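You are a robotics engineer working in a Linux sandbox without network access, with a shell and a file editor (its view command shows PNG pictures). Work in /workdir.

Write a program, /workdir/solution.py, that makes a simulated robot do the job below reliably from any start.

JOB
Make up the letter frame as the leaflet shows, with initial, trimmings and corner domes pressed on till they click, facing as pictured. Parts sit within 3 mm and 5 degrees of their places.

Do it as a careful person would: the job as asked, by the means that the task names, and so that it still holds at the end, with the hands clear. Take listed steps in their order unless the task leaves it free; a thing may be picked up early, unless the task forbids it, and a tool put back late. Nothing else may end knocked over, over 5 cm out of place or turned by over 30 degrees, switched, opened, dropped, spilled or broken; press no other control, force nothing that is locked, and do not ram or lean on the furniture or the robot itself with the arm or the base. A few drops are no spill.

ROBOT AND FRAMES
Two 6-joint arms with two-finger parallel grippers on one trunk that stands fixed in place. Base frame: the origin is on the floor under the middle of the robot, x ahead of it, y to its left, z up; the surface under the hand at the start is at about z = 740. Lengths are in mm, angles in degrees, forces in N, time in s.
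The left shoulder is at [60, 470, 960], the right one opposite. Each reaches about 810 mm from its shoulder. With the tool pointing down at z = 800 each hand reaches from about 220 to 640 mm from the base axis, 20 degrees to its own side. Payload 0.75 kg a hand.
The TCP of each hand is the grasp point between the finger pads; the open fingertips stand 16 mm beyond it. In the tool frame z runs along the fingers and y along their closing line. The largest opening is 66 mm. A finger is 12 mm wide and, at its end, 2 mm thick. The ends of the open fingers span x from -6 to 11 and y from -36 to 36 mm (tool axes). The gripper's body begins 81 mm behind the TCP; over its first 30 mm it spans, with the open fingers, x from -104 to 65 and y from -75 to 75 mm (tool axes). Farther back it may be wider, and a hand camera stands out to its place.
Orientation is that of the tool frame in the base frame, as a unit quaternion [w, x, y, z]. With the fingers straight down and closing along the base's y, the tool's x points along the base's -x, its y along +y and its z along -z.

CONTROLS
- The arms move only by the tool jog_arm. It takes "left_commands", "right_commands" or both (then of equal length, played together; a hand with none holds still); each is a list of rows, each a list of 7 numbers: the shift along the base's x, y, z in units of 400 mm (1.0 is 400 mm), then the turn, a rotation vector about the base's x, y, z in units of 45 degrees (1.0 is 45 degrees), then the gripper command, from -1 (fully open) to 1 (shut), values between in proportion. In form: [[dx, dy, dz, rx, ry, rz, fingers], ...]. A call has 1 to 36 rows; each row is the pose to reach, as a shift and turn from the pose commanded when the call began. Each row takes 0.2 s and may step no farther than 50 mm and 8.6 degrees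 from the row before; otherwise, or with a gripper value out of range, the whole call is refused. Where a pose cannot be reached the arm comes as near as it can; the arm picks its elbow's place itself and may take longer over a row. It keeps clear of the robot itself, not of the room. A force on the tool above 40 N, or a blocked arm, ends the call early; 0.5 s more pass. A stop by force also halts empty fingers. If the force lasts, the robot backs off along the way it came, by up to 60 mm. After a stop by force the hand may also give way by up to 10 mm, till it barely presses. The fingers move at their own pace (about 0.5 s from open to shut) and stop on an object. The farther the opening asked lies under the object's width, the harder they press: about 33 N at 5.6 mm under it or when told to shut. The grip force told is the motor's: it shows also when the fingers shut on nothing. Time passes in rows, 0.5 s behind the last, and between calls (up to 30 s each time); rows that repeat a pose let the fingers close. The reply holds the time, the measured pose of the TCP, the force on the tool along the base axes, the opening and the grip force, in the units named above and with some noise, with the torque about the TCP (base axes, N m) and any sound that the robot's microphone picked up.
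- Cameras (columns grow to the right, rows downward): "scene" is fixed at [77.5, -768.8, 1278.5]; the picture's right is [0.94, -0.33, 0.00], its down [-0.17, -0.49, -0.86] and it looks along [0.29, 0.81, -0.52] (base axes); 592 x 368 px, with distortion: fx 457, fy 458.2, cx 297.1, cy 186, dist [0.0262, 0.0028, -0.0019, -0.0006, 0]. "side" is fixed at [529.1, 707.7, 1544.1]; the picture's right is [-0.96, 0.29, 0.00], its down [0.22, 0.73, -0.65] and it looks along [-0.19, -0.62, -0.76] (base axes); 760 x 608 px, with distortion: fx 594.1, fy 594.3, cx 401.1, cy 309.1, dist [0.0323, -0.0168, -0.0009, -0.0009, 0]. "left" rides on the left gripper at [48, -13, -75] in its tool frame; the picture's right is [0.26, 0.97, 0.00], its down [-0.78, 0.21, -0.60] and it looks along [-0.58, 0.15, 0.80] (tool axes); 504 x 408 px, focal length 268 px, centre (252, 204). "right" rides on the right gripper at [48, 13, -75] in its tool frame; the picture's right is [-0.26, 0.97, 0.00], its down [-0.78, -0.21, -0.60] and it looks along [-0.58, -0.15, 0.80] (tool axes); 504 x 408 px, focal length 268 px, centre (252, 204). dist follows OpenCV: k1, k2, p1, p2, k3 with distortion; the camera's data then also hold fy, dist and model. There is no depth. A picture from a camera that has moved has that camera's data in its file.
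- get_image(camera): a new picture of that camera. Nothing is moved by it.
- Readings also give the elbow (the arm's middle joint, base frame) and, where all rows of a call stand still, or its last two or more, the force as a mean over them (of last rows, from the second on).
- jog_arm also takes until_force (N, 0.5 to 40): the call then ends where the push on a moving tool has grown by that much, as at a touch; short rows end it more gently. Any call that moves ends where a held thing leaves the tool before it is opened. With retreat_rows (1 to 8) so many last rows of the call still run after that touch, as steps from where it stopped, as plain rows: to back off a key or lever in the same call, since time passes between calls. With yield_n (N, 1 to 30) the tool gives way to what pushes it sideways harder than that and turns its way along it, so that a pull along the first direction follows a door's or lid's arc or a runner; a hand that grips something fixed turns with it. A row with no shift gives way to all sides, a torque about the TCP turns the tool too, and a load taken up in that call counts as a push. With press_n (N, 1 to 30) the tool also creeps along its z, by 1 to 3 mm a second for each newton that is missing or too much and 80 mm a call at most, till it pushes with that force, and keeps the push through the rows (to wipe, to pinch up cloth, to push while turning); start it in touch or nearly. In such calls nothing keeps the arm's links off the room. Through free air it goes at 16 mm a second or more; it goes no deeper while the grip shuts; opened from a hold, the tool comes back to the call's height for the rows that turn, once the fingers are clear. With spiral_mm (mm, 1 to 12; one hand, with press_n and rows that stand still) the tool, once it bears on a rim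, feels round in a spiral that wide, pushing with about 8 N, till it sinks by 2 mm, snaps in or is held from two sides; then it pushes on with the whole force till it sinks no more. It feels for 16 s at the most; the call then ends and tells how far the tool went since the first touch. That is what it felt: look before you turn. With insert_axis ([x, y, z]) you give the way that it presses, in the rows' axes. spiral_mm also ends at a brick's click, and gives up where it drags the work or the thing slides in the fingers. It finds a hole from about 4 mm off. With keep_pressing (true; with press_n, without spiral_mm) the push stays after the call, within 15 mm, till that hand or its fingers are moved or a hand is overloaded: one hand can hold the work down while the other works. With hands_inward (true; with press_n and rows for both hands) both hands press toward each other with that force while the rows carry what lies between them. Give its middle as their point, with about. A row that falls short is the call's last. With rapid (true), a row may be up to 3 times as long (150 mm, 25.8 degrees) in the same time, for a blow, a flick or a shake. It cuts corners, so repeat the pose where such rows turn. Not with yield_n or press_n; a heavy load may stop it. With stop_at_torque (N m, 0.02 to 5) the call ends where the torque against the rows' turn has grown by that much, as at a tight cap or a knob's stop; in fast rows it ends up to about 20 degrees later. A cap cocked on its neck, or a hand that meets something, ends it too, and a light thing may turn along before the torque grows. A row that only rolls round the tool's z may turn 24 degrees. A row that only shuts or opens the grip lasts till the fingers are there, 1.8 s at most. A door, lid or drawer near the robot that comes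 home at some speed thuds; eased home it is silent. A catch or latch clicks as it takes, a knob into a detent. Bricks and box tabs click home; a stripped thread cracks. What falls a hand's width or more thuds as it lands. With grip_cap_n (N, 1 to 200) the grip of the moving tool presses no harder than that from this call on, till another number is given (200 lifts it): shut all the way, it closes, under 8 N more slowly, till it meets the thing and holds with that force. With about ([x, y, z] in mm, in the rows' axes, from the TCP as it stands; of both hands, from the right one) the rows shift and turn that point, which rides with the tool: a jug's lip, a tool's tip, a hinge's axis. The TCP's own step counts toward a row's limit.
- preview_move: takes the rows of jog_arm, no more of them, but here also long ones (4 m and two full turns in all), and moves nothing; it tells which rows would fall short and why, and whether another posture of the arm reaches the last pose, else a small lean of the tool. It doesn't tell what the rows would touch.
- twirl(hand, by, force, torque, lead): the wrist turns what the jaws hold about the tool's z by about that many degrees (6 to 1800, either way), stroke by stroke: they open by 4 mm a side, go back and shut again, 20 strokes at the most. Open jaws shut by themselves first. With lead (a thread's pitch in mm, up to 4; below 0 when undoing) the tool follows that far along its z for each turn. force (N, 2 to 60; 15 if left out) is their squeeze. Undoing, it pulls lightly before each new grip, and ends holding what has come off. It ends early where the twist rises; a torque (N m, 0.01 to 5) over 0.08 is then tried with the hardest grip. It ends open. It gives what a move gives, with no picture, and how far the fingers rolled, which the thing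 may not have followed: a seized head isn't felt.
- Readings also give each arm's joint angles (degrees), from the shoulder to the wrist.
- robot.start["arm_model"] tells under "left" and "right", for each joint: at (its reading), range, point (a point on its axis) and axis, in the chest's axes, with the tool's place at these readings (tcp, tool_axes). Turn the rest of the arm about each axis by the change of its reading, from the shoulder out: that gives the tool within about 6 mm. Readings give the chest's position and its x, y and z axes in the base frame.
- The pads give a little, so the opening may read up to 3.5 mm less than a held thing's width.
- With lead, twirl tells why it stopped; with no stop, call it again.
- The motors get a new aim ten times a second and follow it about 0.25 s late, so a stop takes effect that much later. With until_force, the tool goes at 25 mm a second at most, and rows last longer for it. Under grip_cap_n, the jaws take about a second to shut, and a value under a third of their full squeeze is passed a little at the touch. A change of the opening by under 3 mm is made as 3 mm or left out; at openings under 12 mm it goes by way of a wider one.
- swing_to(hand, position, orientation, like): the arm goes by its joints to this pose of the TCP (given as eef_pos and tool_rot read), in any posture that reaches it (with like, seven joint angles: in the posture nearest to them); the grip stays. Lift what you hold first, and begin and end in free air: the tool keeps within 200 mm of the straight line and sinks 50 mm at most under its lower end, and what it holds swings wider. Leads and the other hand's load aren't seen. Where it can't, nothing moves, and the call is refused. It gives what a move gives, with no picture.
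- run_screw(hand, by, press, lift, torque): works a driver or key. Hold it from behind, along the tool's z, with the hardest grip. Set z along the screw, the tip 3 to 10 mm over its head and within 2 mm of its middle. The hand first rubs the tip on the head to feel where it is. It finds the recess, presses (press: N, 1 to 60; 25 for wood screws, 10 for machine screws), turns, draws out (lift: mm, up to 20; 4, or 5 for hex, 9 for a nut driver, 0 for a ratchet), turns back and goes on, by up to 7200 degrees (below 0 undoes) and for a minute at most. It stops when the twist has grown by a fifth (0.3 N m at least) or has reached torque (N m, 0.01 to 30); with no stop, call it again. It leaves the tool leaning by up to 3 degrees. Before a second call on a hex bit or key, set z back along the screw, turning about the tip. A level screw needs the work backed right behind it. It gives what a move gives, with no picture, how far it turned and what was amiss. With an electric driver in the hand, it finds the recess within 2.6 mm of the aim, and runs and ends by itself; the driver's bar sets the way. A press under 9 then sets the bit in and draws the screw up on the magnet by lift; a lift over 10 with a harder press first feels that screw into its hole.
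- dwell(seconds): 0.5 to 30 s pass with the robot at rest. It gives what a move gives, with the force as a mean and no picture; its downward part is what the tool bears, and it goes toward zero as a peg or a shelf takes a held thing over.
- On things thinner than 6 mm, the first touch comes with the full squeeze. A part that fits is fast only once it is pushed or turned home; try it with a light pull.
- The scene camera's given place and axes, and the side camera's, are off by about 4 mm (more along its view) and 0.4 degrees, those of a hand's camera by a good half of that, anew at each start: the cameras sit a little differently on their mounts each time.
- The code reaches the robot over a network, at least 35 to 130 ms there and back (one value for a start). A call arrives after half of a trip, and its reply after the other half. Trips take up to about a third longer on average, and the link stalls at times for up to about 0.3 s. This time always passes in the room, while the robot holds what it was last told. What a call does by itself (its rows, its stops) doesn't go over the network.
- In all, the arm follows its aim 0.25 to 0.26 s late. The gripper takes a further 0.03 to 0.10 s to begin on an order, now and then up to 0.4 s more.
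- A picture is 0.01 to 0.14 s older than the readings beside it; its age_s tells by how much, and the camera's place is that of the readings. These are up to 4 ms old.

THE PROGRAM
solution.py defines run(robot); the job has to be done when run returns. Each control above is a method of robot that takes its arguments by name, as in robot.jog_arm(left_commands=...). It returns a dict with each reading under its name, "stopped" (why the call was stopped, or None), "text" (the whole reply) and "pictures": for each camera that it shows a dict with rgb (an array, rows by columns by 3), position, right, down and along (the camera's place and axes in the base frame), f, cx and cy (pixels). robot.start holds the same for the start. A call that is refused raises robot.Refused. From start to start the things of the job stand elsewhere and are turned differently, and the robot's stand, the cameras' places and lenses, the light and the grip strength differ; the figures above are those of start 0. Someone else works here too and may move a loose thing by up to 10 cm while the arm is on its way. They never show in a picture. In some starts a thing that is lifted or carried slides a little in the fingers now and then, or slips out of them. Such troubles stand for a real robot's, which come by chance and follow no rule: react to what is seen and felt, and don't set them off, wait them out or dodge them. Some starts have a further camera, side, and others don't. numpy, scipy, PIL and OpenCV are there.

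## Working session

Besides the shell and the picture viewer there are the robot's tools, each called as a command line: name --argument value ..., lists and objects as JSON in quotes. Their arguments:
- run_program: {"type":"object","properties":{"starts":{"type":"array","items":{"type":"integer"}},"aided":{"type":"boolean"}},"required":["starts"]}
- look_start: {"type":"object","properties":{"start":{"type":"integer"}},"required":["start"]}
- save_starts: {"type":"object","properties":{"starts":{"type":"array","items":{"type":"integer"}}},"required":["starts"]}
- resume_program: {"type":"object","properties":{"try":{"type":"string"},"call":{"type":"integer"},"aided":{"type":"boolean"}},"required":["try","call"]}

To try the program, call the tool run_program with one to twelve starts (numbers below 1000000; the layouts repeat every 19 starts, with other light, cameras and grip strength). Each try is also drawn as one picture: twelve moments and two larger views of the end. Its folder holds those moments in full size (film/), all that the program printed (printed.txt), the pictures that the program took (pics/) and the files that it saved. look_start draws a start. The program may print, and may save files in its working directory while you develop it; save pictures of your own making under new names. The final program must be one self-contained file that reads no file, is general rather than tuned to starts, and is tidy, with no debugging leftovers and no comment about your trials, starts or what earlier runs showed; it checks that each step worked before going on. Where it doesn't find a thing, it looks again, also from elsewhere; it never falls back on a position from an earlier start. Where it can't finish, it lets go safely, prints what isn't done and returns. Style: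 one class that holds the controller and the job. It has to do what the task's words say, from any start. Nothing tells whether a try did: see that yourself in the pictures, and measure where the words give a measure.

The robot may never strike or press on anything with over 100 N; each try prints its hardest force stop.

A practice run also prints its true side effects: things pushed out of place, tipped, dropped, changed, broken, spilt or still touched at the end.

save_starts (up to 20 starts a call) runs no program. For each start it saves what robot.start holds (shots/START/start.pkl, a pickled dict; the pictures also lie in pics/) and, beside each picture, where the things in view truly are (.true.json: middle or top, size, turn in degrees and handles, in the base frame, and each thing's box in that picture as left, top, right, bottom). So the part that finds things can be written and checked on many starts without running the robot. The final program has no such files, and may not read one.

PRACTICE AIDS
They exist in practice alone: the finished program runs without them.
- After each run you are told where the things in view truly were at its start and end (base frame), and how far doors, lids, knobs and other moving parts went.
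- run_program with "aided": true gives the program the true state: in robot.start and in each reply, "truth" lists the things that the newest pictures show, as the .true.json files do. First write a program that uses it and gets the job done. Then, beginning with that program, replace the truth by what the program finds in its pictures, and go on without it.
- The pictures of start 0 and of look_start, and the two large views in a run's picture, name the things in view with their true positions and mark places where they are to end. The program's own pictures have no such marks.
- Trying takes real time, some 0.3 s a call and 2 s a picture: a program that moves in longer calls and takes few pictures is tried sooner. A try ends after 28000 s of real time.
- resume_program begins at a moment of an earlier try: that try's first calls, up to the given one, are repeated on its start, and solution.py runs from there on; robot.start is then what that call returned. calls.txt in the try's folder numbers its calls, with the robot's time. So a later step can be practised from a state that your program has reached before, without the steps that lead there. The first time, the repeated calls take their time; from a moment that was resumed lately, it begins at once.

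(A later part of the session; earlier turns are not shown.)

```bash
cd /workdir; cat src/e_job.py | head -420
```

```text
    # ------------------------------------------------------------ finding the parts

    def look_at(self, points, distance, headings=range(0, 360, 15), unlike=()):
        """A picture of some points, from as steeply above and with as little strain as can be.

        Given earlier views, it is taken by the same hand from another side than those.
        """
        heading, tilt, farther = np.array(list(product(headings, range(-15, 50, 10), (0, .4, .9)))).T
        middle, choices = points.mean(0), []
        for hand in HANDS:
            centre = moved(CAMERA_MOUNT[hand], np.outer(distance * (1 + farther), [0, -.366, .93]))
            poses = shift(*middle) @ turn(2, heading) @ turn(1, 180 - tilt) @ shift(*-centre.T)
            lowest = moved(poses, hand_points(hand, FULL_OPENING))
            poses = shift(z=np.maximum((self.floor_for_travel(lowest) - lowest[..., 2]).max(1), 0)) @ poses
            cameras = Record(**{**vars(self.open_view[hand]), 'pose': poses @ CAMERA_MOUNT[hand]})
            shown = sample(cv2.erode(cameras.clear, np.ones((21, 21))), project(cameras, points)).mean(1)
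            world = moved(poses, hand_points(hand, FULL_OPENING))
            beyond = np.maximum(self.past_leaflet(world), 170 - world[..., 0]).max(1)
            costs = (strain(backward(hand, poses)) + 15 * (1 - shown) + ((tilt + 10) / 25) ** 2 + 30 * farther
                     + np.maximum(beyond, 0) / 3 + (hand != self.active) * (1 + 6 * len(unlike)))
            for other in unlike:
                rays = [(pose[..., :3, 3] - middle) / distance for pose in (cameras.pose, other.pose)]
                costs += 10 * np.exp(-(norm(rays[0] - rays[1], axis=1) / .6) ** 2)
            choices.append((costs.min(), hand, poses[costs.argmin()]))
        _, hand, pose = min(choices, key=lambda choice: choice[0])
        self.travel(hand, pose, FULL_OPENING)
        return self.look(hand)

    def close_view(self, kind, pose, unlike=()):
        return self.look_at(moved(pose, kind.corners), 130 + .6 * kind.size, unlike=unlike)

    def level_at(self, x, y):
        """Height of the fitted card or mouldings, the board, the tray's floor or the table at a spot."""
        fitted = [(part.kind.corners, part.pose) for part in self.parts if part.done and not part.kind.clicks]
        for corners, pose in fitted + [(BOARD.solids[0], self.board), (TRAY.corners, self.tray)]:
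            *half, top = corners.max(0)
            if (abs(spot_of(inverse(pose), (x, y, 0))[:2]) < half).all():
                return pose[2, 3] + top
        return TABLE_TOP

    def lying(self, kind, x, y, yaw):
        """The pose of a part that lies level at a spot; the card may lie on its riser."""
        raised = kind.shape is CARD and self.riser is not None and norm(self.riser[:2, 3] - [x, y]) < 20
        return flat(x, y, RISER_TOP if raised else self.level_at(x, y), yaw)

    def table_chart(self, views, corner, cells, pitch, aside=0):
        chart = mosaic(views, corner, cells, pitch, aside)
        paint(chart.free, corner, pitch, TABLE, self.board, 1)
        return chart

    def plausible(self, chart, kind):
        """Weights for where a kind may lie: left of the next kit, small parts mostly in the tray,
        and less so where it was sought in vain."""
        x, y = np.moveaxis(chart.grid, -1, 0)
        weights = np.float32(y > self.right_limit) * chart.free
        if kind.size < 60:
            weights *= .6 * (x < self.board[0, 3] + 120)
            for shape, pose, scale, weight in ((TRAY_RIM, self.tray, 1.05, .15), (TRAY.shape, self.tray, .93, 1),
                                               (RISER, self.riser, 1, .15)):
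                if pose is not None:
                    paint(weights, chart.corner, chart.pitch, shape, pose @ np.diag([scale, scale, 1, 1]), weight)
        for doubted, spot in self.doubts:
            if doubted is kind:
                weights[norm(chart.grid - spot, axis=-1) < 15] *= .7
        return weights

    def survey(self, sought=None):
        """Looks the whole table over, each time from other places; tells whether all loose parts show."""
        variant, views = self.surveys % 3, []
        self.surveys += 1
        for u, v in ((-340, -165), (-340, 20), (-115, -165), (-115, 0), (115, 0), (115, -165), (330, -165), (330, 20)):
            spot = spot_of(self.board, (u, v - 15 * variant, 0))
            headings = np.arange(-20, 21, 10) - np.sign(spot[1]) * 25 * variant
            views.append(self.look_at(moved(shift(*spot), circle(20, 0)), 320 - 30 * variant, headings=headings))
        steep, chart = (self.table_chart(views, MAP_CORNER, tuple(MAP_SIZE // 2), 2., aside)
                        for aside in (0, 120 * (variant > 0)))    # a slanting view has other glare
        _, x, y, yaw = best_match(steep, TRAY)
        self.tray = flat(x, y, TRAY_FLOOR, yaw)
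        self.right_limit = moved(self.tray, TRAY_RIM.solids[0])[:, 1].min() - 10
        return self.share_out(chart, sought)

    def share_out(self, chart, sought):
        """Gives each loose part its best patch, the sought kind and then the clearest first."""
        queue, complete = [], True
        for part in self.parts:
            if part.done:
                strike_out(chart, part)
            else:
                queue.append((np.inf, part))
        while queue:
            _, part = queue.pop(0)
            score, x, y, yaw = best_match(chart, part.kind, self.plausible(chart, part.kind))
            evidence = score * np.sqrt(part.kind.size) * (1.5 if part.kind is sought else 1)
            if queue and evidence < queue[0][0]:
                queue = [(min(bound, evidence) if other.kind is part.kind else bound, other) for bound, other in queue]
                queue = sorted([(evidence, part)] + queue, key=lambda entry: -entry[0])
            elif score > .13:
                part.pose = self.lying(part.kind, x, y, yaw)
                strike_out(chart, part)
            else:
                complete = False
        return complete

    def find_near(self, view, part):
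        """The best level pose of a part in a view of where it was thought to lie, and its score."""
        kind, expected = part.kind, part.pose[:2, 3]
        reach = 110 + kind.size / 2
        chart = self.table_chart([view], expected - reach, (int(reach / .75),) * 2, 1.5)
        near = norm(chart.grid - expected, axis=-1) < 20
        for other in self.parts:
            if other is not part and other.pose is not None:
                strike_out(chart, other)
        if kind.size > 150:
            paint(chart.free, chart.corner, chart.pitch, kind.shape, part.pose, 1)
        match, x, y, yaw = best_match(chart, kind, np.where(near, 1, .7 * self.plausible(chart, kind)))
        if match < .1:
            (x, y), yaw = expected, yaw_of(part.pose)
        pose, score = measure(view, kind, self.lying(kind, x, y, yaw))
        self.trace('inspect', kind.name, match, score, pose[:3, 3], yaw_of(pose), pose[:2, 3] - expected)
        return pose, score

    def inspect(self, part):
        """Looks closely at a loose part, from several sides if it may lie askew; tells whether it was measured."""
        kind, part.askew = part.kind, False
        for _ in range(3):
            expected, views = part.pose, [self.close_view(kind, part.pose)]
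            part.pose, score = self.find_near(views[0], part)
            if norm((part.pose - expected)[:2, 3]) < 20:
                break
        if score > .58 and not part.suspect:
            return True
        for _ in range(2):
            views.append(self.close_view(kind, part.pose, views))
        pose, agreement = measure_askew(views, kind, part.pose)
        level = flat(*pose[:3, 3], yaw_of(pose))
        if kind.shape is CARD and self.riser is None and abs(pose[2, 3] - RISER_TOP) < 3:
            self.riser = shift(z=RISER_TOP - pose[2, 3]) @ level
            part.pose, score = self.riser, 0
        lowest = moved(pose, kind.corners)[:, 2].min() - part.pose[2, 3]
        self.trace('askew', agreement, pose[:3, 3], slope_of(pose), lowest)
        upright = best_fit(views, kind.shape, NEARBY @ part.pose, [3, 3, 1.5, 1, 1, 6])[1]
        self.trace('upright', upright)
        clearer = agreement > np.clip(.5, upright + .04, upright + .25)
        if clearer and (slope_of(pose) > min(12, 500 / kind.size) or lowest > 3):
            part.pose, part.askew = pose, True
            return True
        part.pose, score = max([(part.pose, score)] + [self.find_near(view, part) for view in views[1:]],
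                               key=lambda fit: fit[1])
        if score < .5:
            self.doubts.append((kind, part.pose[:2, 3]))
        return score >= .5

    # ------------------------------------------------------------ choosing grips

    def fittings(self):
        """The pegs and pins of the board, and the parts that are in their places, in board axes."""
        pegs = [peg_shape(u, v, 11 if z > 5 else 7) for u, v, z in PEGS]
        pins = [peg_shape(u, v, 19, 2.5) for u, v in PINS]
        placed = [part for part in self.parts if part.done]
        return joined(pegs + pins + [part.kind.shape for part in placed],
                      [np.eye(4)] * len(pegs + pins) + [inverse(self.board) @ part.pose for part in placed])

    def relief(self, part):
        """Height charts of all but one part, widened a little and widened by a safe margin."""
        x, y = np.mgrid[:MAP_SIZE[0], :MAP_SIZE[1]] + MAP_CORNER[:, None, None]
        leaflet = max(self.board[0, 3] + 122, moved(part.pose, part.kind.corners)[:, 0].max() + 25)
        chart = np.float32(TABLE_TOP + np.maximum.reduce([(x - leaflet) / .47, 92 * (x < 171),
                                                          85 * (y < self.right_limit - 10), 0 * x]))
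        things = [(TRAY_RIM, self.tray), (TRAY.shape, self.tray), (HOLDERS, self.board), (BOARD, self.board),
                  (RISER, self.riser), (self.fittings(), self.board)]
        things += [(other.kind.shape, other.pose) for other in self.parts if other is not part and not other.done]
        for shape, pose in things:
            if pose is not None:
                paint(chart, MAP_CORNER, 1, shape, pose)
        return [cv2.dilate(chart, cv2.getStructuringElement(cv2.MORPH_ELLIPSE, (size, size))) for size in (3, 11)]

    def grips_for(self, part):
        """Tool poses in a part's axes, with their widths and what each costs in itself."""
        kind, foot = part.kind, footing(part)
        if foot is not None:
            return face_grips(kind, foot)
        lifts = np.arange(0, min(5, kind.crowns[0][2]), 2) if part.askew else [0]
        u, v, widest, width, toll, rough, heading, tilt, roll, lift = np.array(
            [(*spot, width, toll, number >= len(kind.grips), *angles)
             for number, (spot, width, headings, tilts, toll) in enumerate(kind.grips + kind.rough_grips)
             for angles in product(headings, range(-115, 156, 10) if part.askew else tilts, kind.rolls, lifts)]).T
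        usual = np.clip(tilt, -25, 65)
        clearance = max(kind.clearance, self.level_at(*part.pose[:2, 3]) - part.pose[2, 3] + .7)
        height = np.maximum(clearance, widest - 9) + lift + tip_drop(usual) - width / 2 * np.sin(np.radians(abs(roll)))
        ahead = np.maximum(widest - height, 0) * np.tan(np.radians(usual))
        poses = flat(u, v, height, heading) @ shift(ahead) @ turn(0, roll) @ pointing(0, tilt)
        costs = toll + (np.hypot(u, v) / 45) ** 2 + abs(roll) * .8 + lift
        if part.askew:
            costs += ((part.pose @ poses)[:, 2, 1] / .2) ** 2
        else:
            costs += (tilt / np.where(tilt > 0, 30, 20)) ** 2
        for bad in part.bad_grips:
            costs += 4 * np.exp(-(norm(rotation_between(poses, bad), axis=1) / 12) ** 2)
        return Record(poses=poses, widths=width, costs=costs, rough=rough)

    def grip_costs(self, hand, grips, pose, relief, margin):
        """What each grip costs at a pose of the part, by the arm's strain and by what is in the way."""
        tools = pose @ grips.poses
        costs = np.maximum(strain(backward(hand, tools)), strain(backward(hand, shift(z=35) @ tools)))
        near_limit = (costs > 3) & (costs < 130)
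        if near_limit.any():
            costs[near_limit] = np.maximum(*[strain(self.joints_for(hand, shift(z=z) @ tools[near_limit])) for z in (0, 35)])
        for width in set(grips.widths[costs < 100]):
            chosen = (costs < 100) & (grips.widths == width)
            points = hand_points(hand, min(width + margin, FULL_OPENING))
            world = moved(tools[chosen], points)
            heights = world[..., 2] - 5 * (points[:, 2] < -30)
            hard, soft = ((sample(chart, world[..., 1::-1] - MAP_CORNER[::-1]) - heights).max(1) for chart in relief)
            costs[chosen] += 100 * (hard > 1.5) + np.clip(soft - 1.5, 0, 2)
            near_stand = (world[..., 0].min(1) < 215) & (hard <= 1.5)
            if near_stand.any():
                drop = world[near_stand, :, 2].min(1) - self.level_at(*pose[:2, 3]) + 2
                gap = stand_gap(hand, self.joints_for(hand, shift(z=-drop) @ tools[chosen][near_stand]))
                costs[np.flatnonzero(chosen)[near_stand]] += np.maximum(16 - gap, 0) * 1.5 + 60 * (gap < 4)
        return costs

    def costs_at(self, grips, pose, relief, margin):
        return np.array([self.grip_costs(hand, grips, pose, relief, margin) for hand in HANDS])

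    def best_move(self, grips, costs):
        """The cheapest hand and grip, given what they cost at the ends of a move."""
        side, number = np.unravel_index((costs + grips.costs).argmin(), costs.shape)
        return Record(cost=costs[side, number] + grips.costs[number], hand=HANDS[side], grip=grips.poses[number],
                      width=grips.widths[number], rest=None)

    def resting_places(self, part, relief):
        """Poses in which a part may be put down: where it lies, or between the arms.

        They are level; but a part that was found on an edge leans so that it falls on its underside.
        """
        kind, foot = part.kind, footing(part)
        leaning = np.eye(4) if foot is None else foot @ turn(1, -48) @ inverse(foot)
        grid = moved(self.board, level_loop(list(product(range(-195, 196, 15), range(-200, 1, 10))), 0))
        grid[:, 2] = TABLE_TOP
        spots = [self.lying(kind, *part.pose[:2, 3], 0)[:3, 3]]
        footprint = np.vstack([kind.corners * share for share in np.linspace(0, 1.1, 12)])
        footprint = np.unique(np.round(footprint[:, :2] / 4), axis=0) * 4
        yaws = yaw_of(self.board) + np.arange(0, 360, 15 if kind.size > 50 else 30)
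        taken = []
        for spot in spots + sorted(grid, key=lambda spot: np.hypot(spot[0] - 60, abs(spot[1]) + 470)):
            if len(taken) < 6 and all(norm(spot - other) > 28 for other in taken):
                poses = flat(*spot, yaws)
                under = sample(relief[1], moved(poses, level_loop(footprint, 0))[..., 1::-1] - MAP_CORNER[::-1])
                free = under.max(1) < spot[2] + .5
                if spot[2] == RISER_TOP:
                    free &= abs(wrapped(yaws - yaw_of(self.riser), 180)) < 25
                if free.any():
                    taken.append(spot)
                    yield from poses[free] @ leaning

    def endings(self, kind, place, early):
        """Ways on to the pegs: upright or leaning, and guided all the way or let go early."""
        for yaw, lean in product(range(0, 360, kind.period or 30), kind.leans):
            if early or lean == 0 or (abs(lean) <= 12 and not kind.clicks):
                leaning = turn(2, -yaw) @ kind.hinge @ turn(0, lean) @ inverse(kind.hinge) @ turn(2, yaw)
                yield Record(place=place @ turn(2, yaw), lean=leaning, early=early, toll=(lean / 5) ** 2 + 3 * (lean != 0) + 8 * early,
                             height=kind.peg - 4 if early else 1.5 + abs(lean) / 5)

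    def plan(self, part, place):
        """The next move: to the part's place if one grip serves for both ends, or else to a resting place."""
        relief, grips = self.relief(part), self.grips_for(part)
        taking, endings = self.costs_at(grips, part.pose, relief, 14), []
        for early in (False, True):
            if not any((ending.costs + grips.costs).min() < 12 for ending in endings):
                for ending in self.endings(part.kind, place, early):
                    pose = self.board @ ending.place @ shift(z=ending.height) @ ending.lean
                    ending.costs = self.costs_at(grips, pose, relief, 6) + ending.toll + 40 * grips.rough
                    endings.append(ending)
        setting = np.min([ending.costs for ending in endings], 0)
        ending = min(endings, key=lambda ending: (taking + ending.costs + grips.costs).min())
        best = self.best_move(grips, taking + ending.costs + 1000 * part.askew)
        best.ending, toll = ending, 4 + 4 * part.regrips
        for rest in self.resting_places(part, relief) if best.cost > toll + 1 else []:
            there = self.costs_at(grips, rest, relief, 14)
            move = self.best_move(grips, taking + there)
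            move.rest = rest
            if not part.askew:
                move.cost += toll + self.best_move(grips, there + setting).cost
            best = min(best, move, key=lambda move: move.cost)
        return best

    # ------------------------------------------------------------ handling

    def pick_up(self, part, move):
        """Finds a part from just above it, feels its support and grips it; tells whether it is held."""
        hand, kind, opening = move.hand, part.kind, min(move.width + 14, FULL_OPENING)
        self.travel(hand, shift(z=33) @ part.pose @ move.grip, opening)
        view = self.look(hand)
        if part.askew:
            pose, score = best_fit([view], kind.shape, NEARBY @ part.pose, [3, 3, .01, .01, .01, .01], shift(*part.pose[:3, 3]))
            self.trace('above', hand, score, (pose - part.pose)[:2, 3])
            pose = pose if score > .45 else part.pose
            self.lower_onto(hand, pose @ move.grip, PINCH)
            return self.grip(part, move, pose)
        pose, score = locate(view, kind, part.pose, 3)
        self.trace('above', hand, score, (pose - part.pose)[:2, 3], wrapped(yaw_of(pose) - yaw_of(part.pose)))
        if score < .35 or norm((pose - part.pose)[:2, 3]) > 8:
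            return False
        rise = self.feel_level(hand, pose @ move.grip, self.level_at(*pose[:2, 3]), opening)
        self.trace('rise', rise)
        if abs(rise) > 5.5:
            self.rise(hand, 35)
            return False
        return self.grip(part, move, locate(view, kind, shift(z=rise) @ pose, 2)[0])

    def grip(self, part, move, pose):
        """Shuts the fingers on a part, follows how that moves it, and lifts it; tells whether it is held."""
        hand, kind, opening = move.hand, part.kind, self.opening[move.hand]
        self.glide(hand, pose @ move.grip, 4)
        self.settle(hand, PINCH, spot_of(pose @ move.grip, PINCH), .6)
        view = self.look(hand)
        if kind.size < 60 and not part.askew:
            seen, score = locate(view, kind, pose, 1)
            self.trace('between', score, (seen - pose)[:2, 3], rotation_between(pose, seen)[2])
            if score > .5 and (norm((seen - pose)[:2, 3]) > 1.5 or norm(rotation_between(pose, seen)) > 1.5):
                pose = seen
        edges, between = traced(view, self.look(hand), kind.shape, pose), inverse(self.tool(hand)) @ pose
        self.set_fingers(hand, 0, grip_cap_n=kind.squeeze)
        view = self.look(hand)
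        tool, width = self.tool(hand), self.now[f'{hand}_gripper_width']
        centred = tool @ shift(y=-(between @ move.grip)[1, 3]) @ between
        gripped, score = follow(view, edges, centred, [1.05, .7, .7, .01, .01, kind.swivel], pinch_frame(tool))
        self.trace('shut', width, score, (inverse(pinch_frame(tool)) @ (gripped - centred))[:3, 3], wrapped(yaw_of(gripped) - yaw_of(pose)))
        if not (width > .6 * move.width if part.askew else abs(width - move.width) < 3 and score > .36):
            self.let_go(hand, opening)
            return False
        in_tool = inverse(tool) @ (gripped if score > .36 else centred)
        self.held = Record(hand=hand, part=part, pose=in_tool, first_pose=in_tool, width=width,
                           edges=traced(view, self.look(hand), kind.shape, tool @ in_tool))
        self.rise(hand, 12 + 10 * part.askew, 4)
        return True

    def feel_level(self, hand, tool, level, opening):
        """Touches the support with the open fingertips; gives how much higher it is than was thought."""
        tips = np.vstack([finger_points(opening, side)[:6] for side in (1, -1)])
        lowest = moved(tool, tips)[:, 2]
        tip = tips[lowest < lowest.min() + .3].mean(0)
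        self.lower_onto(hand, shift(z=level - lowest.min()) @ tool, tip)
        return self.bear_down(hand, tip, [(4, np.inf)], level - 7) + TOUCH_GIVE - level

    def set_lightly(self, pose):
        """Lowers the held part till it bears; gives how much higher than this pose that is."""
        hand, point = self.held.hand, self.held.pose[:3, 3]
        self.lower_onto(hand, self.tool_for(shift(z=1) @ pose), point)
        return self.bear_down(hand, point, [(3.5, np.inf)], pose[2, 3] - 6) + TOUCH_GIVE - pose[2, 3]

    def check_hold(self, view):
        """Follows the held part's sliding in the fingers; tells whether its pose is still well known."""
        held, kind, tool = self.held, self.held.part.kind, self.tool(self.held.hand)
        frame, first = pinch_frame(tool), tool @ held.first_pose
        pose, score = follow(view, held.edges, first, [.3, .05, 1.5, .1, 3, kind.swivel], frame)
        _, tipped, turned = frame[:3, :3].T @ rotation_between(first, pose)
        self.trace('hover', score, (inverse(frame) @ (pose - first))[[0, 2], 3], tipped, turned, self.now[f'{held.hand}_gripper_width'])
        if not self.still_holding():
            raise InterruptedError(f'the {kind.name} slipped out of the fingers')
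        if score > .3:
            held.pose = inverse(tool) @ pose
        return score > .3 and abs(tipped) < 10 and abs(turned) < 3 and norm((pose - first)[:3, 3]) < 4

    def still_holding(self):
        return self.held is not None and self.now[f'{self.held.hand}_gripper_width'] > .5 * self.held.width

    def let_go(self, hand, opening):
        self.held = None
        self.play(hand, [self.aim[hand]] * 4, opening)
        if abs(self.tool(hand)[2, 1]) > .3:    # one finger lies under the part
            self.glide(hand, self.tool(hand) @ shift(z=-25), 3)
        self.rise(hand, 35, 7)

    def put_down(self, pose):
        hand, part = self.held.hand, self.held.part
        self.travel(hand, shift(z=30) @ pose @ inverse(self.held.pose))
        sure = self.check_hold(self.look(hand))
        rise = self.set_lightly(pose)
        self.trace('down', rise)
        part.pose, part.suspect = pose, part.askew or not sure or abs(rise) > 3.5
        part.regrips, part.askew = part.regrips + (not part.askew), False
        self.let_go(hand, self.held.width + 10)

    def set_aside(self):
        """Puts the held part down wherever that is easiest."""
        held, relief = self.held, self.relief(self.held.part)
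        grips = Record(poses=inverse(held.pose)[None], widths=np.array([held.width]))
        self.put_down(min(self.resting_places(held.part, relief),
                          key=lambda rest: self.grip_costs(held.hand, grips, rest, relief, 10)[0]))

    def recover(self):
        """After a stop: frees the hand, and notes where a part that slipped out or clicked has been left."""
        hand, held = self.active, self.held
        self.note(self.robot.dwell(seconds=1))
        if self.still_holding() and not self.clicked:
            self.rise(hand, 20)
            return self.set_aside()
        if held:
            pose = self.tool(hand) @ held.pose
            held.part.pose = self.lying(held.part.kind, *pose[:2, 3], yaw_of(pose))
            held.part.suspect = True
        self.let_go(hand, self.now[f'{hand}_gripper_width'] + 10)

    # ------------------------------------------------------------ fitting a part

    def feel_goal(self, goal, raised):
        """Sharpens the held part's place by setting it on the peg beside its hole, and by the sight of that peg."""
        hand, kind = self.held.hand, self.held.part.kind
        view = self.look(hand)
        self.check_hold(view)
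        rise = self.set_lightly(goal @ raised @ shift(*5 * self.held.pose[1, :3]))
        self.rise(hand, 10 - min(rise, 0), 4)
        felt = shift(z=rise if -4 < rise < 7 else 0) @ goal
        if kind.size > 60:
            self.trace('felt', rise)
            return felt
        peg = PIN_IN_HOLE if kind.shape is DOME else peg_shape(0, 0, kind.peg)
        seen, score = best_fit([view], peg, NEARBY @ felt, [3, 3, .01, .01, .01, .01], None, (3, 2, 1.3, .9, .7))
        self.trace('felt', rise, score, (inverse(pinch_frame(self.tool(hand))) @ (seen - felt))[:2, 3])
```

```bash
cd /workdir; sed -n 420,660p src/e_job.py
```

```text
        self.trace('felt', rise, score, (inverse(pinch_frame(self.tool(hand))) @ (seen - felt))[:2, 3])
        return seen if score > .58 and norm((seen - felt)[:2, 3]) < 4 else felt

    def tool_for(self, pose):
        """The tool pose that brings the held part to a pose; one that has tipped is levelled if the arm allows."""
        held = self.held
        levelled, as_gripped = pose @ inverse(held.pose), pose @ inverse(held.first_pose)
        as_gripped[:3, 3] += pose[:3, 3] - spot_of(as_gripped, held.pose[:3, 3])
        strains = strain(self.joints_for(held.hand, np.array([levelled, as_gripped])))
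        return levelled if strains[0] < strains[1] + 4 else as_gripped

    def set_on_pegs(self, ending):
        """Lowers the held part on to its pegs, feeling round if it misses; tells whether it is on."""
        held, goal = self.held, self.board @ ending.place
        hand, kind = held.hand, held.part.kind
        raised = shift(z=kind.peg) @ ending.lean
        self.travel(hand, shift(z=28) @ goal @ raised @ inverse(held.pose))
        if ending.early or kind.size < 60:
            goal = self.feel_goal(goal, raised)
        over, misses = goal @ raised, []
        top, home = over[2, 3], kind.clicks and kind.size < 60 and not ending.early
        floor = top - kind.peg + (-1.5 if home else ending.height)
        entered = top - 2 if ending.early else top - 3 if home or ending.toll else floor + 2.5
        forces = [(force, np.inf if force < 12 else entered) for force in (4, *range(8, 24 if home else 12, 3))
                  if force < .8 * kind.squeeze]
        while len(misses) < 9 and self.check_hold(self.look(hand)):
            tool, point = self.tool_for(over), held.pose[:3, 3]
            self.lower_onto(hand, shift(*likeliest_entry(misses), -.5) @ tool, point)
            self.trace('at', (inverse(pinch_frame(tool)) @ np.r_[spot_of(self.tool(hand), point) - over[:3, 3], 0])[:3])
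            holes = sorted((spot_of(held.pose, hole) for hole in kind.holes), key=norm)
            height = self.bear_down(hand, point, forces, floor, [] if ending.toll else holes, 0 if misses else 3.5)
            self.trace('set', *pinch_frame(tool)[:2, :2].T @ likeliest_entry(misses), height - goal[2, 3], self.clicked)
            if height < entered or self.clicked:
                return True
            spot = (spot_of(self.tool(hand), point) - over[:3, 3])[:2]
            misses.append((spot, height < top - (.9 if kind.size < 60 else 2.5)))
            if height < top - 2.5:
                self.check_hold(self.look(hand))
                self.glide(hand, shift(*spot) @ self.tool_for(over), 3)
            self.rise(hand, top + 9 - spot_of(self.tool(hand), point)[2], 4)
        return False

    def press(self, part, crown, force, offset=(0, 0)):
        """Presses on a spot of a part with the shut fingertips, ever harder till it clicks."""
        heading, tilt = np.array(list(product(ALL_ROUND, range(0, 66, 5)))).T
        tips = finger_points(0, 1)
        contact = np.where(tilt[:, None] > 3, tips[0], tips[2])
        grips = Record(poses=turn(2, heading) @ turn(1, 180 - tilt) @ shift(*-contact.T), widths=0 * tilt,
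                       costs=(tilt / 25) ** 2)
        costs = self.costs_at(grips, shift(*spot_of(part.pose, crown)), self.relief(part), 0)
        move = self.best_move(grips, costs + [[2 * (hand != self.active)] for hand in HANDS])
        hand, point = move.hand, inverse(move.grip)[:3, 3]
        self.travel(hand, shift(*spot_of(part.pose, crown) + [0, 0, 30]) @ move.grip, 20)
        pose, score = locate(self.look(hand), part.kind, part.pose, 2)
        spot = spot_of(pose if score > .55 and norm((pose - part.pose)[:2, 3]) < 3.5 else part.pose, crown)
        tool = shift(*spot) @ move.grip
        self.set_fingers(hand, 0, grip_cap_n=200)
        self.lower_onto(hand, shift(*pinch_frame(tool)[:3, :3] @ [*offset, 1]) @ tool, point)
        height = self.bear_down(hand, point, [(push, np.inf) for push in range(6, force + 1, 5)],
                                self.board[2, 3] + crown[2] - 3)
        self.trace('pressed', hand, move.cost, score, (pose - part.pose)[:2, 3], offset, height - spot[2], self.clicked)
        self.rise(hand, 35)
        self.play(hand, [self.aim[hand]] * 3, 30)

    def straighten(self, part, twist):
        """Turns a part on its peg, as far toward a twist as one grip allows."""
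        relief, grips = self.relief(part), self.grips_for(part)
        twist = np.clip(twist, -45, 45)
        ends = part.pose @ turn(2, [0, twist])
        swings = np.array([np.ptp(backward(hand, ends[:, None] @ grips.poses), axis=0).max(1) for hand in HANDS])
        move = self.best_move(grips, sum(self.costs_at(grips, end, relief, 8) for end in ends) + 100 * (swings > 90))
        self.trace('straighten', move.hand, move.cost, twist)
        if move.cost < 100:
            self.travel(move.hand, shift(z=33) @ part.pose @ move.grip, move.width + 8)
            pose, _ = locate(self.look(move.hand), part.kind, part.pose, 2)
            self.lower_onto(move.hand, shift(z=1) @ pose @ move.grip, PINCH)
            self.set_fingers(move.hand, 0, grip_cap_n=part.kind.squeeze)
            self.glide(move.hand, shift(z=1) @ pose @ turn(2, twist) @ move.grip, 2)
            self.trace('twisted', self.now[f'{move.hand}_gripper_width'])
            self.let_go(move.hand, move.width + 6)

    def facing_error(self, part, goal):
        """How far a part on its peg is turned from its place; None if it isn't seen there."""
        kind, views = part.kind, []
        pose, score = locate(self.look(self.active), kind, part.pose, 2)
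        while score < .6 or norm((pose - goal)[:2, 3]) > 3.5:
            self.trace('unsure', score, (inverse(goal) @ pose)[:3, 3], wrapped(yaw_of(pose) - yaw_of(goal)))
            if len(views) == 2:
                return None
            views.append(self.close_view(kind, goal, views))
            pose, score = measure(views[-1], kind, part.pose)
        self.trace('placed', score, (inverse(goal) @ pose)[:3, 3], wrapped(yaw_of(pose) - yaw_of(goal)))
        return wrapped(yaw_of(pose) - yaw_of(goal)) if kind.period else 0

    def secure(self, part, goal):
        """Presses a part on its peg till it has clicked, and turns it as pictured; tells whether it is so."""
        kind, offsets, twists = part.kind, list(PRESS_OFFSETS), 0
        while True:
            error = self.facing_error(part, goal)
            if error is None:
                return self.clicked
            part.pose = goal @ flat(0, 0, 0 if self.clicked else 1.5, error)
            if kind.size < 60 and abs(error) > 3 + twists / 2 and twists < 4 + abs(error) // 45:
                self.straighten(part, -error)
                twists += 1
            elif offsets and not self.clicked:
                self.press(part, kind.crowns[0], 36, offsets.pop(0))
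            else:
                break
        if abs(error) > 5 or not self.clicked:
            raise RuntimeError(f'the {kind.name} is on its peg but would not ' + ('turn' if self.clicked else 'click'))
        return True

    def anchored(self, view):
        """The view with its camera moved so that the board and its fittings show just where they are."""
        shape = self.fittings()
        shape.marks.append(BOARD.solids[0][4:])
        seen, _ = fit_outline([view], shape, self.board, [1.5, 1.5, 1.5, .3, .3, .5], None, (3, 2, 1.3, .9, .7))
        return Record(**{**vars(view), 'pose': self.board @ inverse(seen) @ view.pose})

    def bed_in(self, part, goal):
        """Sees that the card or a moulding lies flat on its pegs, tapping it down if not; tells whether it does."""
        kind = part.kind
        crowns = np.array(kind.crowns, float)
        span = crowns[0] - crowns[1]
        for taps in range(4):
            views = [self.close_view(kind, goal)]
            views.append(self.close_view(kind, goal, views))
            starts = [goal @ screw(np.r_[0, 0, lift, np.cross(span, [0, 0, 1]) / norm(span) * slope])
                      for lift, slope in ((0, 0), (kind.peg, 0), (kind.peg / 2, 5), (kind.peg / 2, -5))]
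            part.pose, score = max((best_fit(pair, kind.shape, starts, [2, 2, 3, 3, 3, 2])
                                    for pair in (views, list(map(self.anchored, views)))), key=lambda fit: fit[1])
            gaps = moved(inverse(goal) @ part.pose, crowns) - crowns
            self.trace('bedded', score, gaps, slope_of(part.pose))
            if score < .5 or abs(gaps[:, :2]).max() > 4:
                break
            if gaps[:, 2].max() < 4:
                return True
            if taps < 3:
                self.press(part, crowns[gaps[:, 2].argmax()], 11)
        return False

    def advance(self, part, place):
        """Brings a part one move nearer to its place; gives its pose there once it sits right."""
        kind = part.kind
        if not self.inspect(part):
            self.survey(kind)
            return None
        goal = self.board @ place
        gap, twist = norm((part.pose - goal)[:2, 3]), wrapped(yaw_of(part.pose) - yaw_of(goal))
        if kind.clicks and not part.askew and gap < 3.5:
            return goal if self.secure(part, goal) else None
        if not kind.clicks and not part.askew and gap < 7 and abs(wrapped(twist, kind.period)) < 7:
            seen, goal = part.pose, goal @ turn(2, 180 * (abs(twist) > 90))
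            if self.bed_in(part, goal):
                return goal
            part.pose = seen
        move = self.plan(part, place)
        self.trace('plan', move.hand, move.cost, 'tilt', 180 - slope_of(move.grip), 'rest', (move.rest[:3, 3], yaw_of(move.rest))
                   if move.rest is not None else ('lean', slope_of(move.ending.lean), move.ending.early))
        if move.cost > 100:
            print(f'No grip found for the {kind.name}; looking again.')
            part.suspect = True
        elif not self.pick_up(part, move):
            part.suspect = True
            part.bad_grips.append(move.grip)
            if len(part.bad_grips) % 2 == 0:
                self.survey(kind)
        elif move.rest is not None:
            self.put_down(move.rest)
        elif self.set_on_pegs(move.ending):
            goal = self.board @ move.ending.place
            part.pose, part.suspect = goal, True
            self.let_go(move.hand, self.held.width + 6)
            if self.secure(part, goal) if kind.clicks else self.bed_in(part, goal):
                return goal
        else:
            part.bad_grips.append(move.grip)
            self.set_aside()
        return None

    def fit_part(self, name, place):
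        """Does one step of the leaflet, trying again where something goes wrong."""
        self.clicked = stopped = False
        for _ in range(self.TRIES):
            try:
                if stopped:
                    self.recover()
                    stopped = False
                loose = [part for part in self.parts if part.kind.name == name and not part.done]
                if all(part.pose is None for part in loose):
                    self.survey(KINDS[name])
                    continue
                part = min((part for part in loose if part.pose is not None),
                           key=lambda part: norm((part.pose - self.board @ place)[:2, 3]))
                goal = self.advance(part, place)
                if goal is not None:
                    part.pose, part.done = goal, True
                    return
            except (InterruptedError, self.robot.Refused) as stop:
                print(stop)
                self.trace('STOP', stop)
                stopped = True
        raise RuntimeError(f'the {name} would not go on')

    def trace(self, *values):
        pass

    def withdraw(self):
        """Puts down what is still held and takes the hand clear."""
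        for _ in range(3):
            try:
                if self.held:
                    self.recover()
                if self.active:
                    self.park(self.active)
                return
            except (InterruptedError, self.robot.Refused) as stop:
                print(stop)

    def do_job(self):
        try:
            self.prepare()
            while not self.survey() and self.surveys < 3:
                print('Not all parts were seen; looking again.')
            for name, *place in STEPS:
                self.fit_part(name, flat(*place))
        except (RuntimeError, InterruptedError, self.robot.Refused) as trouble:
            print('Stopped:', trouble)
        self.withdraw()
        missing = [part.kind.name for part in self.parts if not part.done]
        print('Not done: ' + ', '.join(missing) if missing else 'The frame is made up.')
```

```bash
cd /workdir; cat src/d_motion.py
```

```text
class FrameMaker:
    """Drives both arms, keeps track of the parts and does the job."""

    TRIES = 12    # picks for one step

    def __init__(self, robot):
        self.robot = robot
        self.now = robot.start
        self.errors = {hand: np.zeros(30) for hand in HANDS}
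        self.aim = {hand: self.readings(hand) for hand in HANDS}
        self.drag = {hand: np.zeros(6) for hand in HANDS}
        self.opening = {hand: FULL_OPENING for hand in HANDS}
        self.green = {hand: None for hand in HANDS}
        self.open_view = {}
        self.active = None
        self.board = flat(500, 0, BOARD_TOP, -90)
        self.tray = self.riser = None
        self.right_limit = -np.inf
        self.sightings = []
        self.fingertips = {}
        self.parts = [Record(kind=KINDS[name], pose=None, done=False, suspect=name == 'card', askew=False,
                             regrips=0, bad_grips=[]) for name, *_ in STEPS]
        self.doubts = []
        self.surveys = 0
        self.held = None
        self.clicked = False

    # ------------------------------------------------------------ moving the arms

    def readings(self, hand):
        """The joint angles, sharpened with the reading of the tool's pose."""
        joints = np.array(self.now[f'{hand}_joint angles'])[[0, 1, 3, 4, 5, 6]] * JOINT_SIGNS[hand]
        read = shift(*self.now[f'{hand}_eef_pos'])
        read[:3, :3] = Rotation.from_quat(np.roll(self.now[f'{hand}_tool_rot'], -1)).as_matrix()
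        pose, rates = forward(hand, joints), jacobian(hand, joints)
        rows = np.vstack([np.radians(rates[:3]) / .07, rates[3:] / .08, np.eye(6) / .05])
        gaps = np.r_[(read - pose)[:3, 3] / .07, rotation_between(pose, read) / .08, np.zeros(6)]
        return joints + np.linalg.lstsq(rows, gaps, rcond=None)[0]

    def tool(self, hand, joints=None):
        """Where the tool truly is now, or would be at these readings."""
        joints = self.readings(hand) if joints is None else joints
        return forward(hand, joints + joint_error(hand, joints, self.errors[hand]))

    def joints_for(self, hand, pose):
        """The readings at which the tool truly has this pose."""
        joints, errors = backward(hand, pose), self.errors[hand]
        return joints - joint_error(hand, joints - joint_error(hand, joints, errors), errors)

    def note(self, reply):
        self.now = reply
        heard = ' '.join(line for line in reply['text'].splitlines() if line.startswith('heard'))
        self.clicked = 'snap' in heard or 'click' in heard or (self.clicked and 'pop' not in heard)

    def swing(self, hand, joints):
        """Sets the command outright; rows can only move it from where it stands."""
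        pose = forward(hand, joints)
        quaternion = np.roll(Rotation.from_matrix(pose[:3, :3]).as_quat(), 1)
        like = np.insert(joints * JOINT_SIGNS[hand], 2, 0)
        self.note(self.robot.swing_to(hand=hand, position=pose[:3, 3].tolist(),
                                      orientation=quaternion.tolist(), like=like.tolist()))
        self.aim[hand] = np.array(joints, float)

    def play(self, hand, path, opening=None, **options):
        """Commands the joints along a path; raises if the robot stops on the way."""
        if opening is not None:
            self.opening[hand] = float(np.clip(opening, 0, FULL_OPENING))
        steps, last = [], self.aim[hand]
        for joints in np.minimum(path, JOINT_CEILING):
            before, after = forward(hand, last), forward(hand, joints)
            count = int(max(norm((after - before)[:3, 3]) / 40, norm(rotation_between(before, after)) / 7,
                            abs(joints - last).max() / 7)) + 1
            steps.extend(np.linspace(last, joints, count + 1)[1:])
            last = joints
        for first in range(0, len(steps), 36):
            chunk = np.array(steps[first:first + 36])
            origin, poses = forward(hand, self.aim[hand]), forward(hand, chunk)
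            rows = np.c_[(poses - origin)[:, :3, 3] / 400, rotation_between(origin, poses) / 45,
                         np.full(len(chunk), 1 - 2 * self.opening[hand] / FULL_OPENING)]
            self.note(self.robot.jog_arm(**{f'{hand}_commands': rows.tolist()}, **options))
            self.aim[hand] = chunk[-1]
            if self.now['stopped']:
                self.aim[hand] = self.readings(hand)
                raise InterruptedError(f"the {hand} arm was stopped: {self.now['stopped']}")

    def set_fingers(self, hand, opening, **options):
        self.play(hand, [self.aim[hand]] * 6, opening, **options)

    def floor_for_travel(self, points):
        """Least height for a travelling hand: over the table, the robot's stand and the next kit."""
        stand = np.clip(2 * (215 - points[..., 0]), 0, 65)
        neighbour = np.clip(2 * (self.right_limit + 25 - points[..., 1]), 0, 50)
        return self.board[2, 3] + CARRY_HEIGHT + np.maximum(stand, neighbour)

    def past_leaflet(self, points):
        """How far points lie beyond a plane in front of the leaflet, which leans back."""
        return points[..., 0] - self.board[0, 3] - 115 - .47 * (points[..., 2] - self.board[2, 3] + 8)

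    def travel(self, hand, pose, opening=None):
        """Goes by the joints to a pose in free air, lifted and drawn back wherever it must be."""
        if self.active not in (None, hand):
            self.park(self.active)
        self.active = hand
        start, end = self.readings(hand), self.joints_for(hand, pose)
        path = np.linspace(start, end, int(abs(end - start).max() / 3.5) + 2)
        points = hand_points(hand, FULL_OPENING)
        if self.held and self.held.hand == hand:
            points = np.vstack([points, moved(self.held.pose, self.held.part.kind.corners)])
        for _ in range(3):
            world = moved(self.tool(hand, path), points)
            detour = np.c_[-np.maximum(self.past_leaflet(world).max(1), 0), np.zeros(len(path)),
                           np.maximum((self.floor_for_travel(world) - world[..., 2]).max(1), 0)]
            path[:, :3] = arm_joints(hand, joint_frames(hand, path)[4][:, :3, 3] + detour)
        path = np.vstack([path, end, end])
        self.play(hand, path + play_of_joints(hand, path)[0], opening)
        middle, width = play_of_joints(hand, end)
        if (abs(self.readings(hand) - end) > width + 1).any():
            self.swing(hand, end + middle)

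    def glide(self, hand, pose, step=15, opening=None):
        """Goes straight to a pose nearby, leading each joint by its friction."""
        start, joints = self.tool(hand), self.readings(hand)
        offset, rotation = (pose - start)[:3, 3], rotation_between(start, pose)
        count = int(max(norm(offset) / step, norm(rotation) / 5)) + 1
        path = []
        for share in np.arange(1, count + 1) / count:
            between = screw(np.r_[0, 0, 0, rotation * share]) @ start
            between[:3, 3] = start[:3, 3] + offset * share
            target = self.joints_for(hand, between)
            self.drag[hand] = np.clip((target - joints) * count / .1, -1, 1)
            middle, width = play_of_joints(hand, target)
            lead = middle + self.drag[hand] * width
            path += [target + lead] if path else [joints + lead, target + lead]
            joints = target
        self.play(hand, path + path[-1:], opening)

    def rise(self, hand, height, step=8):
        self.glide(hand, shift(z=height) @ self.tool(hand), step)

    def nudge(self, hand, step):
        """Turns joints by a small step, first taking up the friction of those that reverse."""
        drag, width = np.sign(step), play_of_joints(hand, self.aim[hand])[1]
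        self.play(hand, [self.aim[hand] + step + (drag - self.drag[hand]) * width] * 2)
        self.drag[hand] = drag

    def settle(self, hand, point, goal, tolerance, headroom=0):
        """Brings a tool point to a goal or, with headroom, on to the shoulder's arc above it."""
        start = self.aim[hand]
        for tries in range(16):
            rates = np.radians(jacobian(hand, self.readings(hand), point)[:3, :3])
            level = rates - np.outer(rates[:, 1], rates[2] / rates[2, 1])
            gap = goal - spot_of(self.tool(hand), point)
            aside = norm(gap - rates[:, 1] * gap[2] / rates[2, 1])
            slack = 1 + tries / 8
            there = aside < slack * tolerance and (headroom or abs(gap[2]) < slack * .7)
            if there or abs(self.aim[hand] - start).max() > 4:
                break
            step = np.clip(np.linalg.solve(rates, gap), -2, 2)
            step[norm(level * step, axis=0) < .6 * tolerance] = 0
            climb = gap[2] - rates[2, 2] * step[2]
            if headroom:
                climb = climb + headroom + 1.5 if -climb < headroom else 0
            step[1] = climb / rates[2, 1] if abs(climb) > .5 else 0
            self.nudge(hand, np.r_[.85 * step, 0, 0, 0])

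    def lower_onto(self, hand, pose, point):
        """Brings the tool down to a pose with one of its points exactly in place; the shoulder goes last."""
        goal = spot_of(pose, point)
        outward = (goal - SHOULDER[hand])[:2]
        self.glide(hand, shift(z=9) @ pose, 8)
        self.glide(hand, shift(*1.5 * outward / norm(outward), 5) @ pose, 4)
        self.settle(hand, point, goal, .4, headroom=2)
        rate = np.radians(jacobian(hand, self.readings(hand), point)[2, 1])
        self.nudge(hand, np.array([0, (goal - spot_of(self.tool(hand), point))[2] / rate, 0, 0, 0, 0]))

    def lean_out(self, hand, joints, point, shoulder):
        """Joints that keep a tool point in place with less of the shoulder, by tilting the tool; None if there are none."""
        wanted = self.tool(hand, joints)

        def gaps(others):
            pose = self.tool(hand, np.insert(others, 1, shoulder))
            return np.r_[spot_of(pose - wanted, point), .03 * rotation_between(wanted, pose)]

        lowest = np.array([-np.inf, 0, -np.inf, 5, -np.inf])
        fit = least_squares(gaps, np.maximum(np.delete(joints, 1), lowest + 1), bounds=(lowest, np.inf))
        return np.insert(fit.x, 1, shoulder) if norm(fit.fun) < (.15 if self.held else .35) else None

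    def bear_down(self, hand, point, forces, floor, pivots=(), depth=0):
        """Pushes a tool point straight down with each force in turn, following what gives way.

        A force is given with the height that the point must have come under before it is used.
        If it sticks after sinking by a depth, the tool sways about each pivot in turn, for a second hole
        to find its peg. Ends at a click or at the floor, eases off, and gives the height that was reached.
        """
        rest, top = self.aim[hand], spot_of(self.tool(hand), point)[2]
        rates = jacobian(hand, self.readings(hand), point)
        down = np.degrees(np.linalg.solve(rates, [0, 0, -1, 0, 0, 0]))
        lead = (np.clip(down / .02, -1, 1) - self.drag[hand]) * play_of_joints(hand, rest)[1]

        def command(force):
            nonlocal rest
            sunk = max(top - height, 0)
            joints, load = rest + down * sunk + lead * min(sunk / 3, 1), -force * rates[2] / STIFFNESS
            if force > 0 and (joints + load)[1] > JOINT_CEILING[1]:
                leaning = self.lean_out(hand, joints, point, JOINT_CEILING[1] - load[1])
                if leaning is None:
                    return command(force - 1)
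                rest, joints = rest + leaning - joints, leaning
            return joints + load

        def push(force):
            nonlocal height
            moving = True
            while moving and not self.clicked and height > floor and self.now[f'{hand}_ft_force'][2] < 35:
                self.play(hand, [command(force)] * 2)
                before, height = height, spot_of(self.tool(hand), point)[2]
                moving = before - height > .6

        height = top
        for force, entry in forces:
            if height < entry:
                push(force)
        for pivot, angle in product(pivots, (2, -2, 3.5, -3.5)):
            if floor + 2.5 < height < top - depth + .5 and not self.clicked:
                spin = np.linalg.solve(jacobian(hand, self.readings(hand), pivot), [0, 0, 0, 0, 0, 1])
                self.play(hand, command(6) + np.outer(angle * np.sin(np.linspace(0, np.pi, 14)), spin))
                height = spot_of(self.tool(hand), point)[2]
                push(6)
                self.trace('swayed', angle, height - floor)
        self.play(hand, [command(0), command(-4)])
        return height

    def park(self, hand):
        self.travel(hand, shift(290, 400 * SIDE[hand], 900) @ pointing(-10 * SIDE[hand], 0))
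        self.active = None

    def look(self, hand):
        """A picture from the hand's camera, taken once the arm has come to rest."""
        for _ in range(8):
            before = self.readings(hand)
            self.note(self.robot.dwell(seconds=.5))
            if abs(self.readings(hand) - before).max() < .15:
                break
        picture = self.robot.get_image(camera=hand)['pictures'][hand]
        mount = camera_mount(hand, self.errors[hand])
        view = make_view(picture, self.tool(hand) @ mount, mount, self.now[f'{hand}_gripper_width'])
        view.green = self.green[hand]
        return view

    # ------------------------------------------------------------ calibration

    def find_board(self):
        """Finds the board roughly, with a fixed camera or else from above with a hand."""
        found = []
        for camera in self.robot.start['pictures']:
            if camera not in HANDS:
                found.append(board_in(make_view(self.robot.get_image(camera=camera)['pictures'][camera])))
        for hand, x in product(HANDS, (440, 360, 500)):
            if found and min(misfit for misfit, _ in found) < .3:
                break
            self.travel(hand, shift(x, 100 * SIDE[hand], 950) @ pointing(-45 * SIDE[hand], 0))
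            found.append(board_in(self.look(hand)))
            self.park(hand)
        misfit, board = min(found, key=lambda pair: pair[0])
        if misfit > 1:
            raise RuntimeError('the board was not found')
        self.board = board

    def calibration_poses(self, hand, view):
        """Poses that show many pegs, each as unlike those before it as can be; the highest first."""
        x, y, z, heading, tilt = np.array(list(product(
            range(-150, 31, 45), range(-60, 151, 42), (55, 100), range(-180, 180, 20), (0, 20, 40)))).T
        middle = self.board[:3, 3]
        poses = shift(middle[0] + x, middle[1] + y * SIDE[hand], middle[2] + z) @ pointing(heading, tilt)
        joints = backward(hand, poses)
        world = moved(poses, hand_points(hand, FULL_OPENING))
        free = (self.past_leaflet(world).max(1) < -20) & (world[..., 2] > self.floor_for_travel(world)).all(1)
        cameras = Record(**{**vars(view), 'pose': poses @ CAMERA_MOUNT[hand]})
        pegs = moved(self.board, PEGS)
        rays = cameras.pose[:, None, :3, 3] - pegs
        shown = sample(cv2.erode(view.clear, np.ones((15, 15))), project(cameras, pegs)) > 0
        shown = (shown & (rays[..., 2] > .42 * norm(rays, axis=-1))).sum(1)
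        usable = free & (strain(joints) < 2) & (shown >= 7)
        poses, joints = poses[usable], joints[usable] * [2, 2, 1, .7, 1, .7]
        chosen = np.argmax((shown + z / 20 - tilt / 10)[usable])
        distance = np.full(len(poses), np.inf)
        while distance[chosen] > 0:
            yield poses[chosen]
            distance = np.minimum(distance, norm(joints - joints[chosen], axis=1))
            chosen = distance.argmax()

    def calibrate(self, hand):
        """Learns an arm's joint errors and its camera's mount from pictures of the pegs."""
        self.open_view[hand], good, greens, views = self.look(hand), 0, [], []
        for tries, pose in enumerate(self.calibration_poses(hand, self.open_view[hand])):
            if good >= 12 or tries >= 26:
                break
            self.travel(hand, pose)
            view = self.look(hand)
            views.append(view)
            numbers, pixels = match_pegs(view, self.board, 60 if good < 3 else 25)
            if len(set(numbers)) >= (5 if good else 7):
                self.sightings.append(Record(hand=hand, joints=self.readings(hand), numbers=numbers,
                                             pixels=pixels, focal=view.focal, centre=view.centre))
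                self.adjust_calibration()
                good = sum(seen.hand == hand for seen in self.sightings)
                felt = project(view, moved(self.board, np.vstack([circle(30, 0), circle(60, 0)])))
                greens.extend(sample(view.image, felt)[sample(view.clear, felt) > 0])
        if good < 6:
            raise RuntimeError(f'the {hand} camera does not make out the pegs')
        self.green[hand] = np.median(greens, 0)
        for _ in range(2):
            self.fingertips[hand] = Record(pixels=fingertips_in(views, camera_mount(hand, self.errors[hand])),
                                           focal=view.focal, centre=view.centre)
            self.adjust_calibration()

    def adjust_calibration(self):
        """Fits both arms and the board to all sightings; drops one that doesn't agree."""
        x, y, z = self.board[:3, 3]
        start = np.r_[self.errors['left'], self.errors['right'], x, y, z, yaw_of(self.board)]

        def misses(values):
            pegs, result = moved(flat(*values[60:]), PEGS), {}
            for hand, errors in zip(HANDS, values[:60].reshape(2, 30)):
                own = [index for index, seen in enumerate(self.sightings) if seen.hand == hand]
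                joints = np.reshape([self.sightings[index].joints for index in own], (-1, 6))
                for index, pose in zip(own, camera_pose(hand, joints, errors)):
                    seen = self.sightings[index]
                    result[index] = project(Record(pose=pose, **vars(seen)), pegs[seen.numbers]) - seen.pixels
            return [result[index].ravel() for index in sorted(result)]

        def residuals(values, softness):
            miss = np.concatenate(misses(values)) / .35
            errors = dict(zip(HANDS, values[:60].reshape(2, 30)))
            tips = [project(Record(pose=camera_mount(hand, errors[hand]), **vars(seen)), OPEN_TIPS) - seen.pixels
                    for hand, seen in self.fingertips.items()]
            return np.r_[miss / (1 + softness * miss ** 2) ** .25, np.ravel(tips) / .25,
                         values[:60] / np.tile(ERROR_SPREAD, 2), (values[62] - BOARD_TOP) / .3]

        values = least_squares(residuals, start, args=(0,), max_nfev=6).x
        values = least_squares(residuals, values, args=(.25,), max_nfev=12).x
        misfits = [np.percentile(abs(miss), 70) for miss in misses(values)]
        if max(misfits) > 2.5:
            del self.sightings[int(np.argmax(misfits))]
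            values = least_squares(residuals, start, args=(.25,)).x if self.sightings else start
        self.errors = dict(zip(HANDS, values[:60].reshape(2, 30)))
        self.board = flat(*values[60:])

    def prepare(self):
        for hand in HANDS:
            pose = shift(290, 400 * SIDE[hand], 940) @ pointing(-10 * SIDE[hand], 0)
            self.swing(hand, backward(hand, pose))
        self.find_board()
        for hand in HANDS:
            self.calibrate(hand)
```

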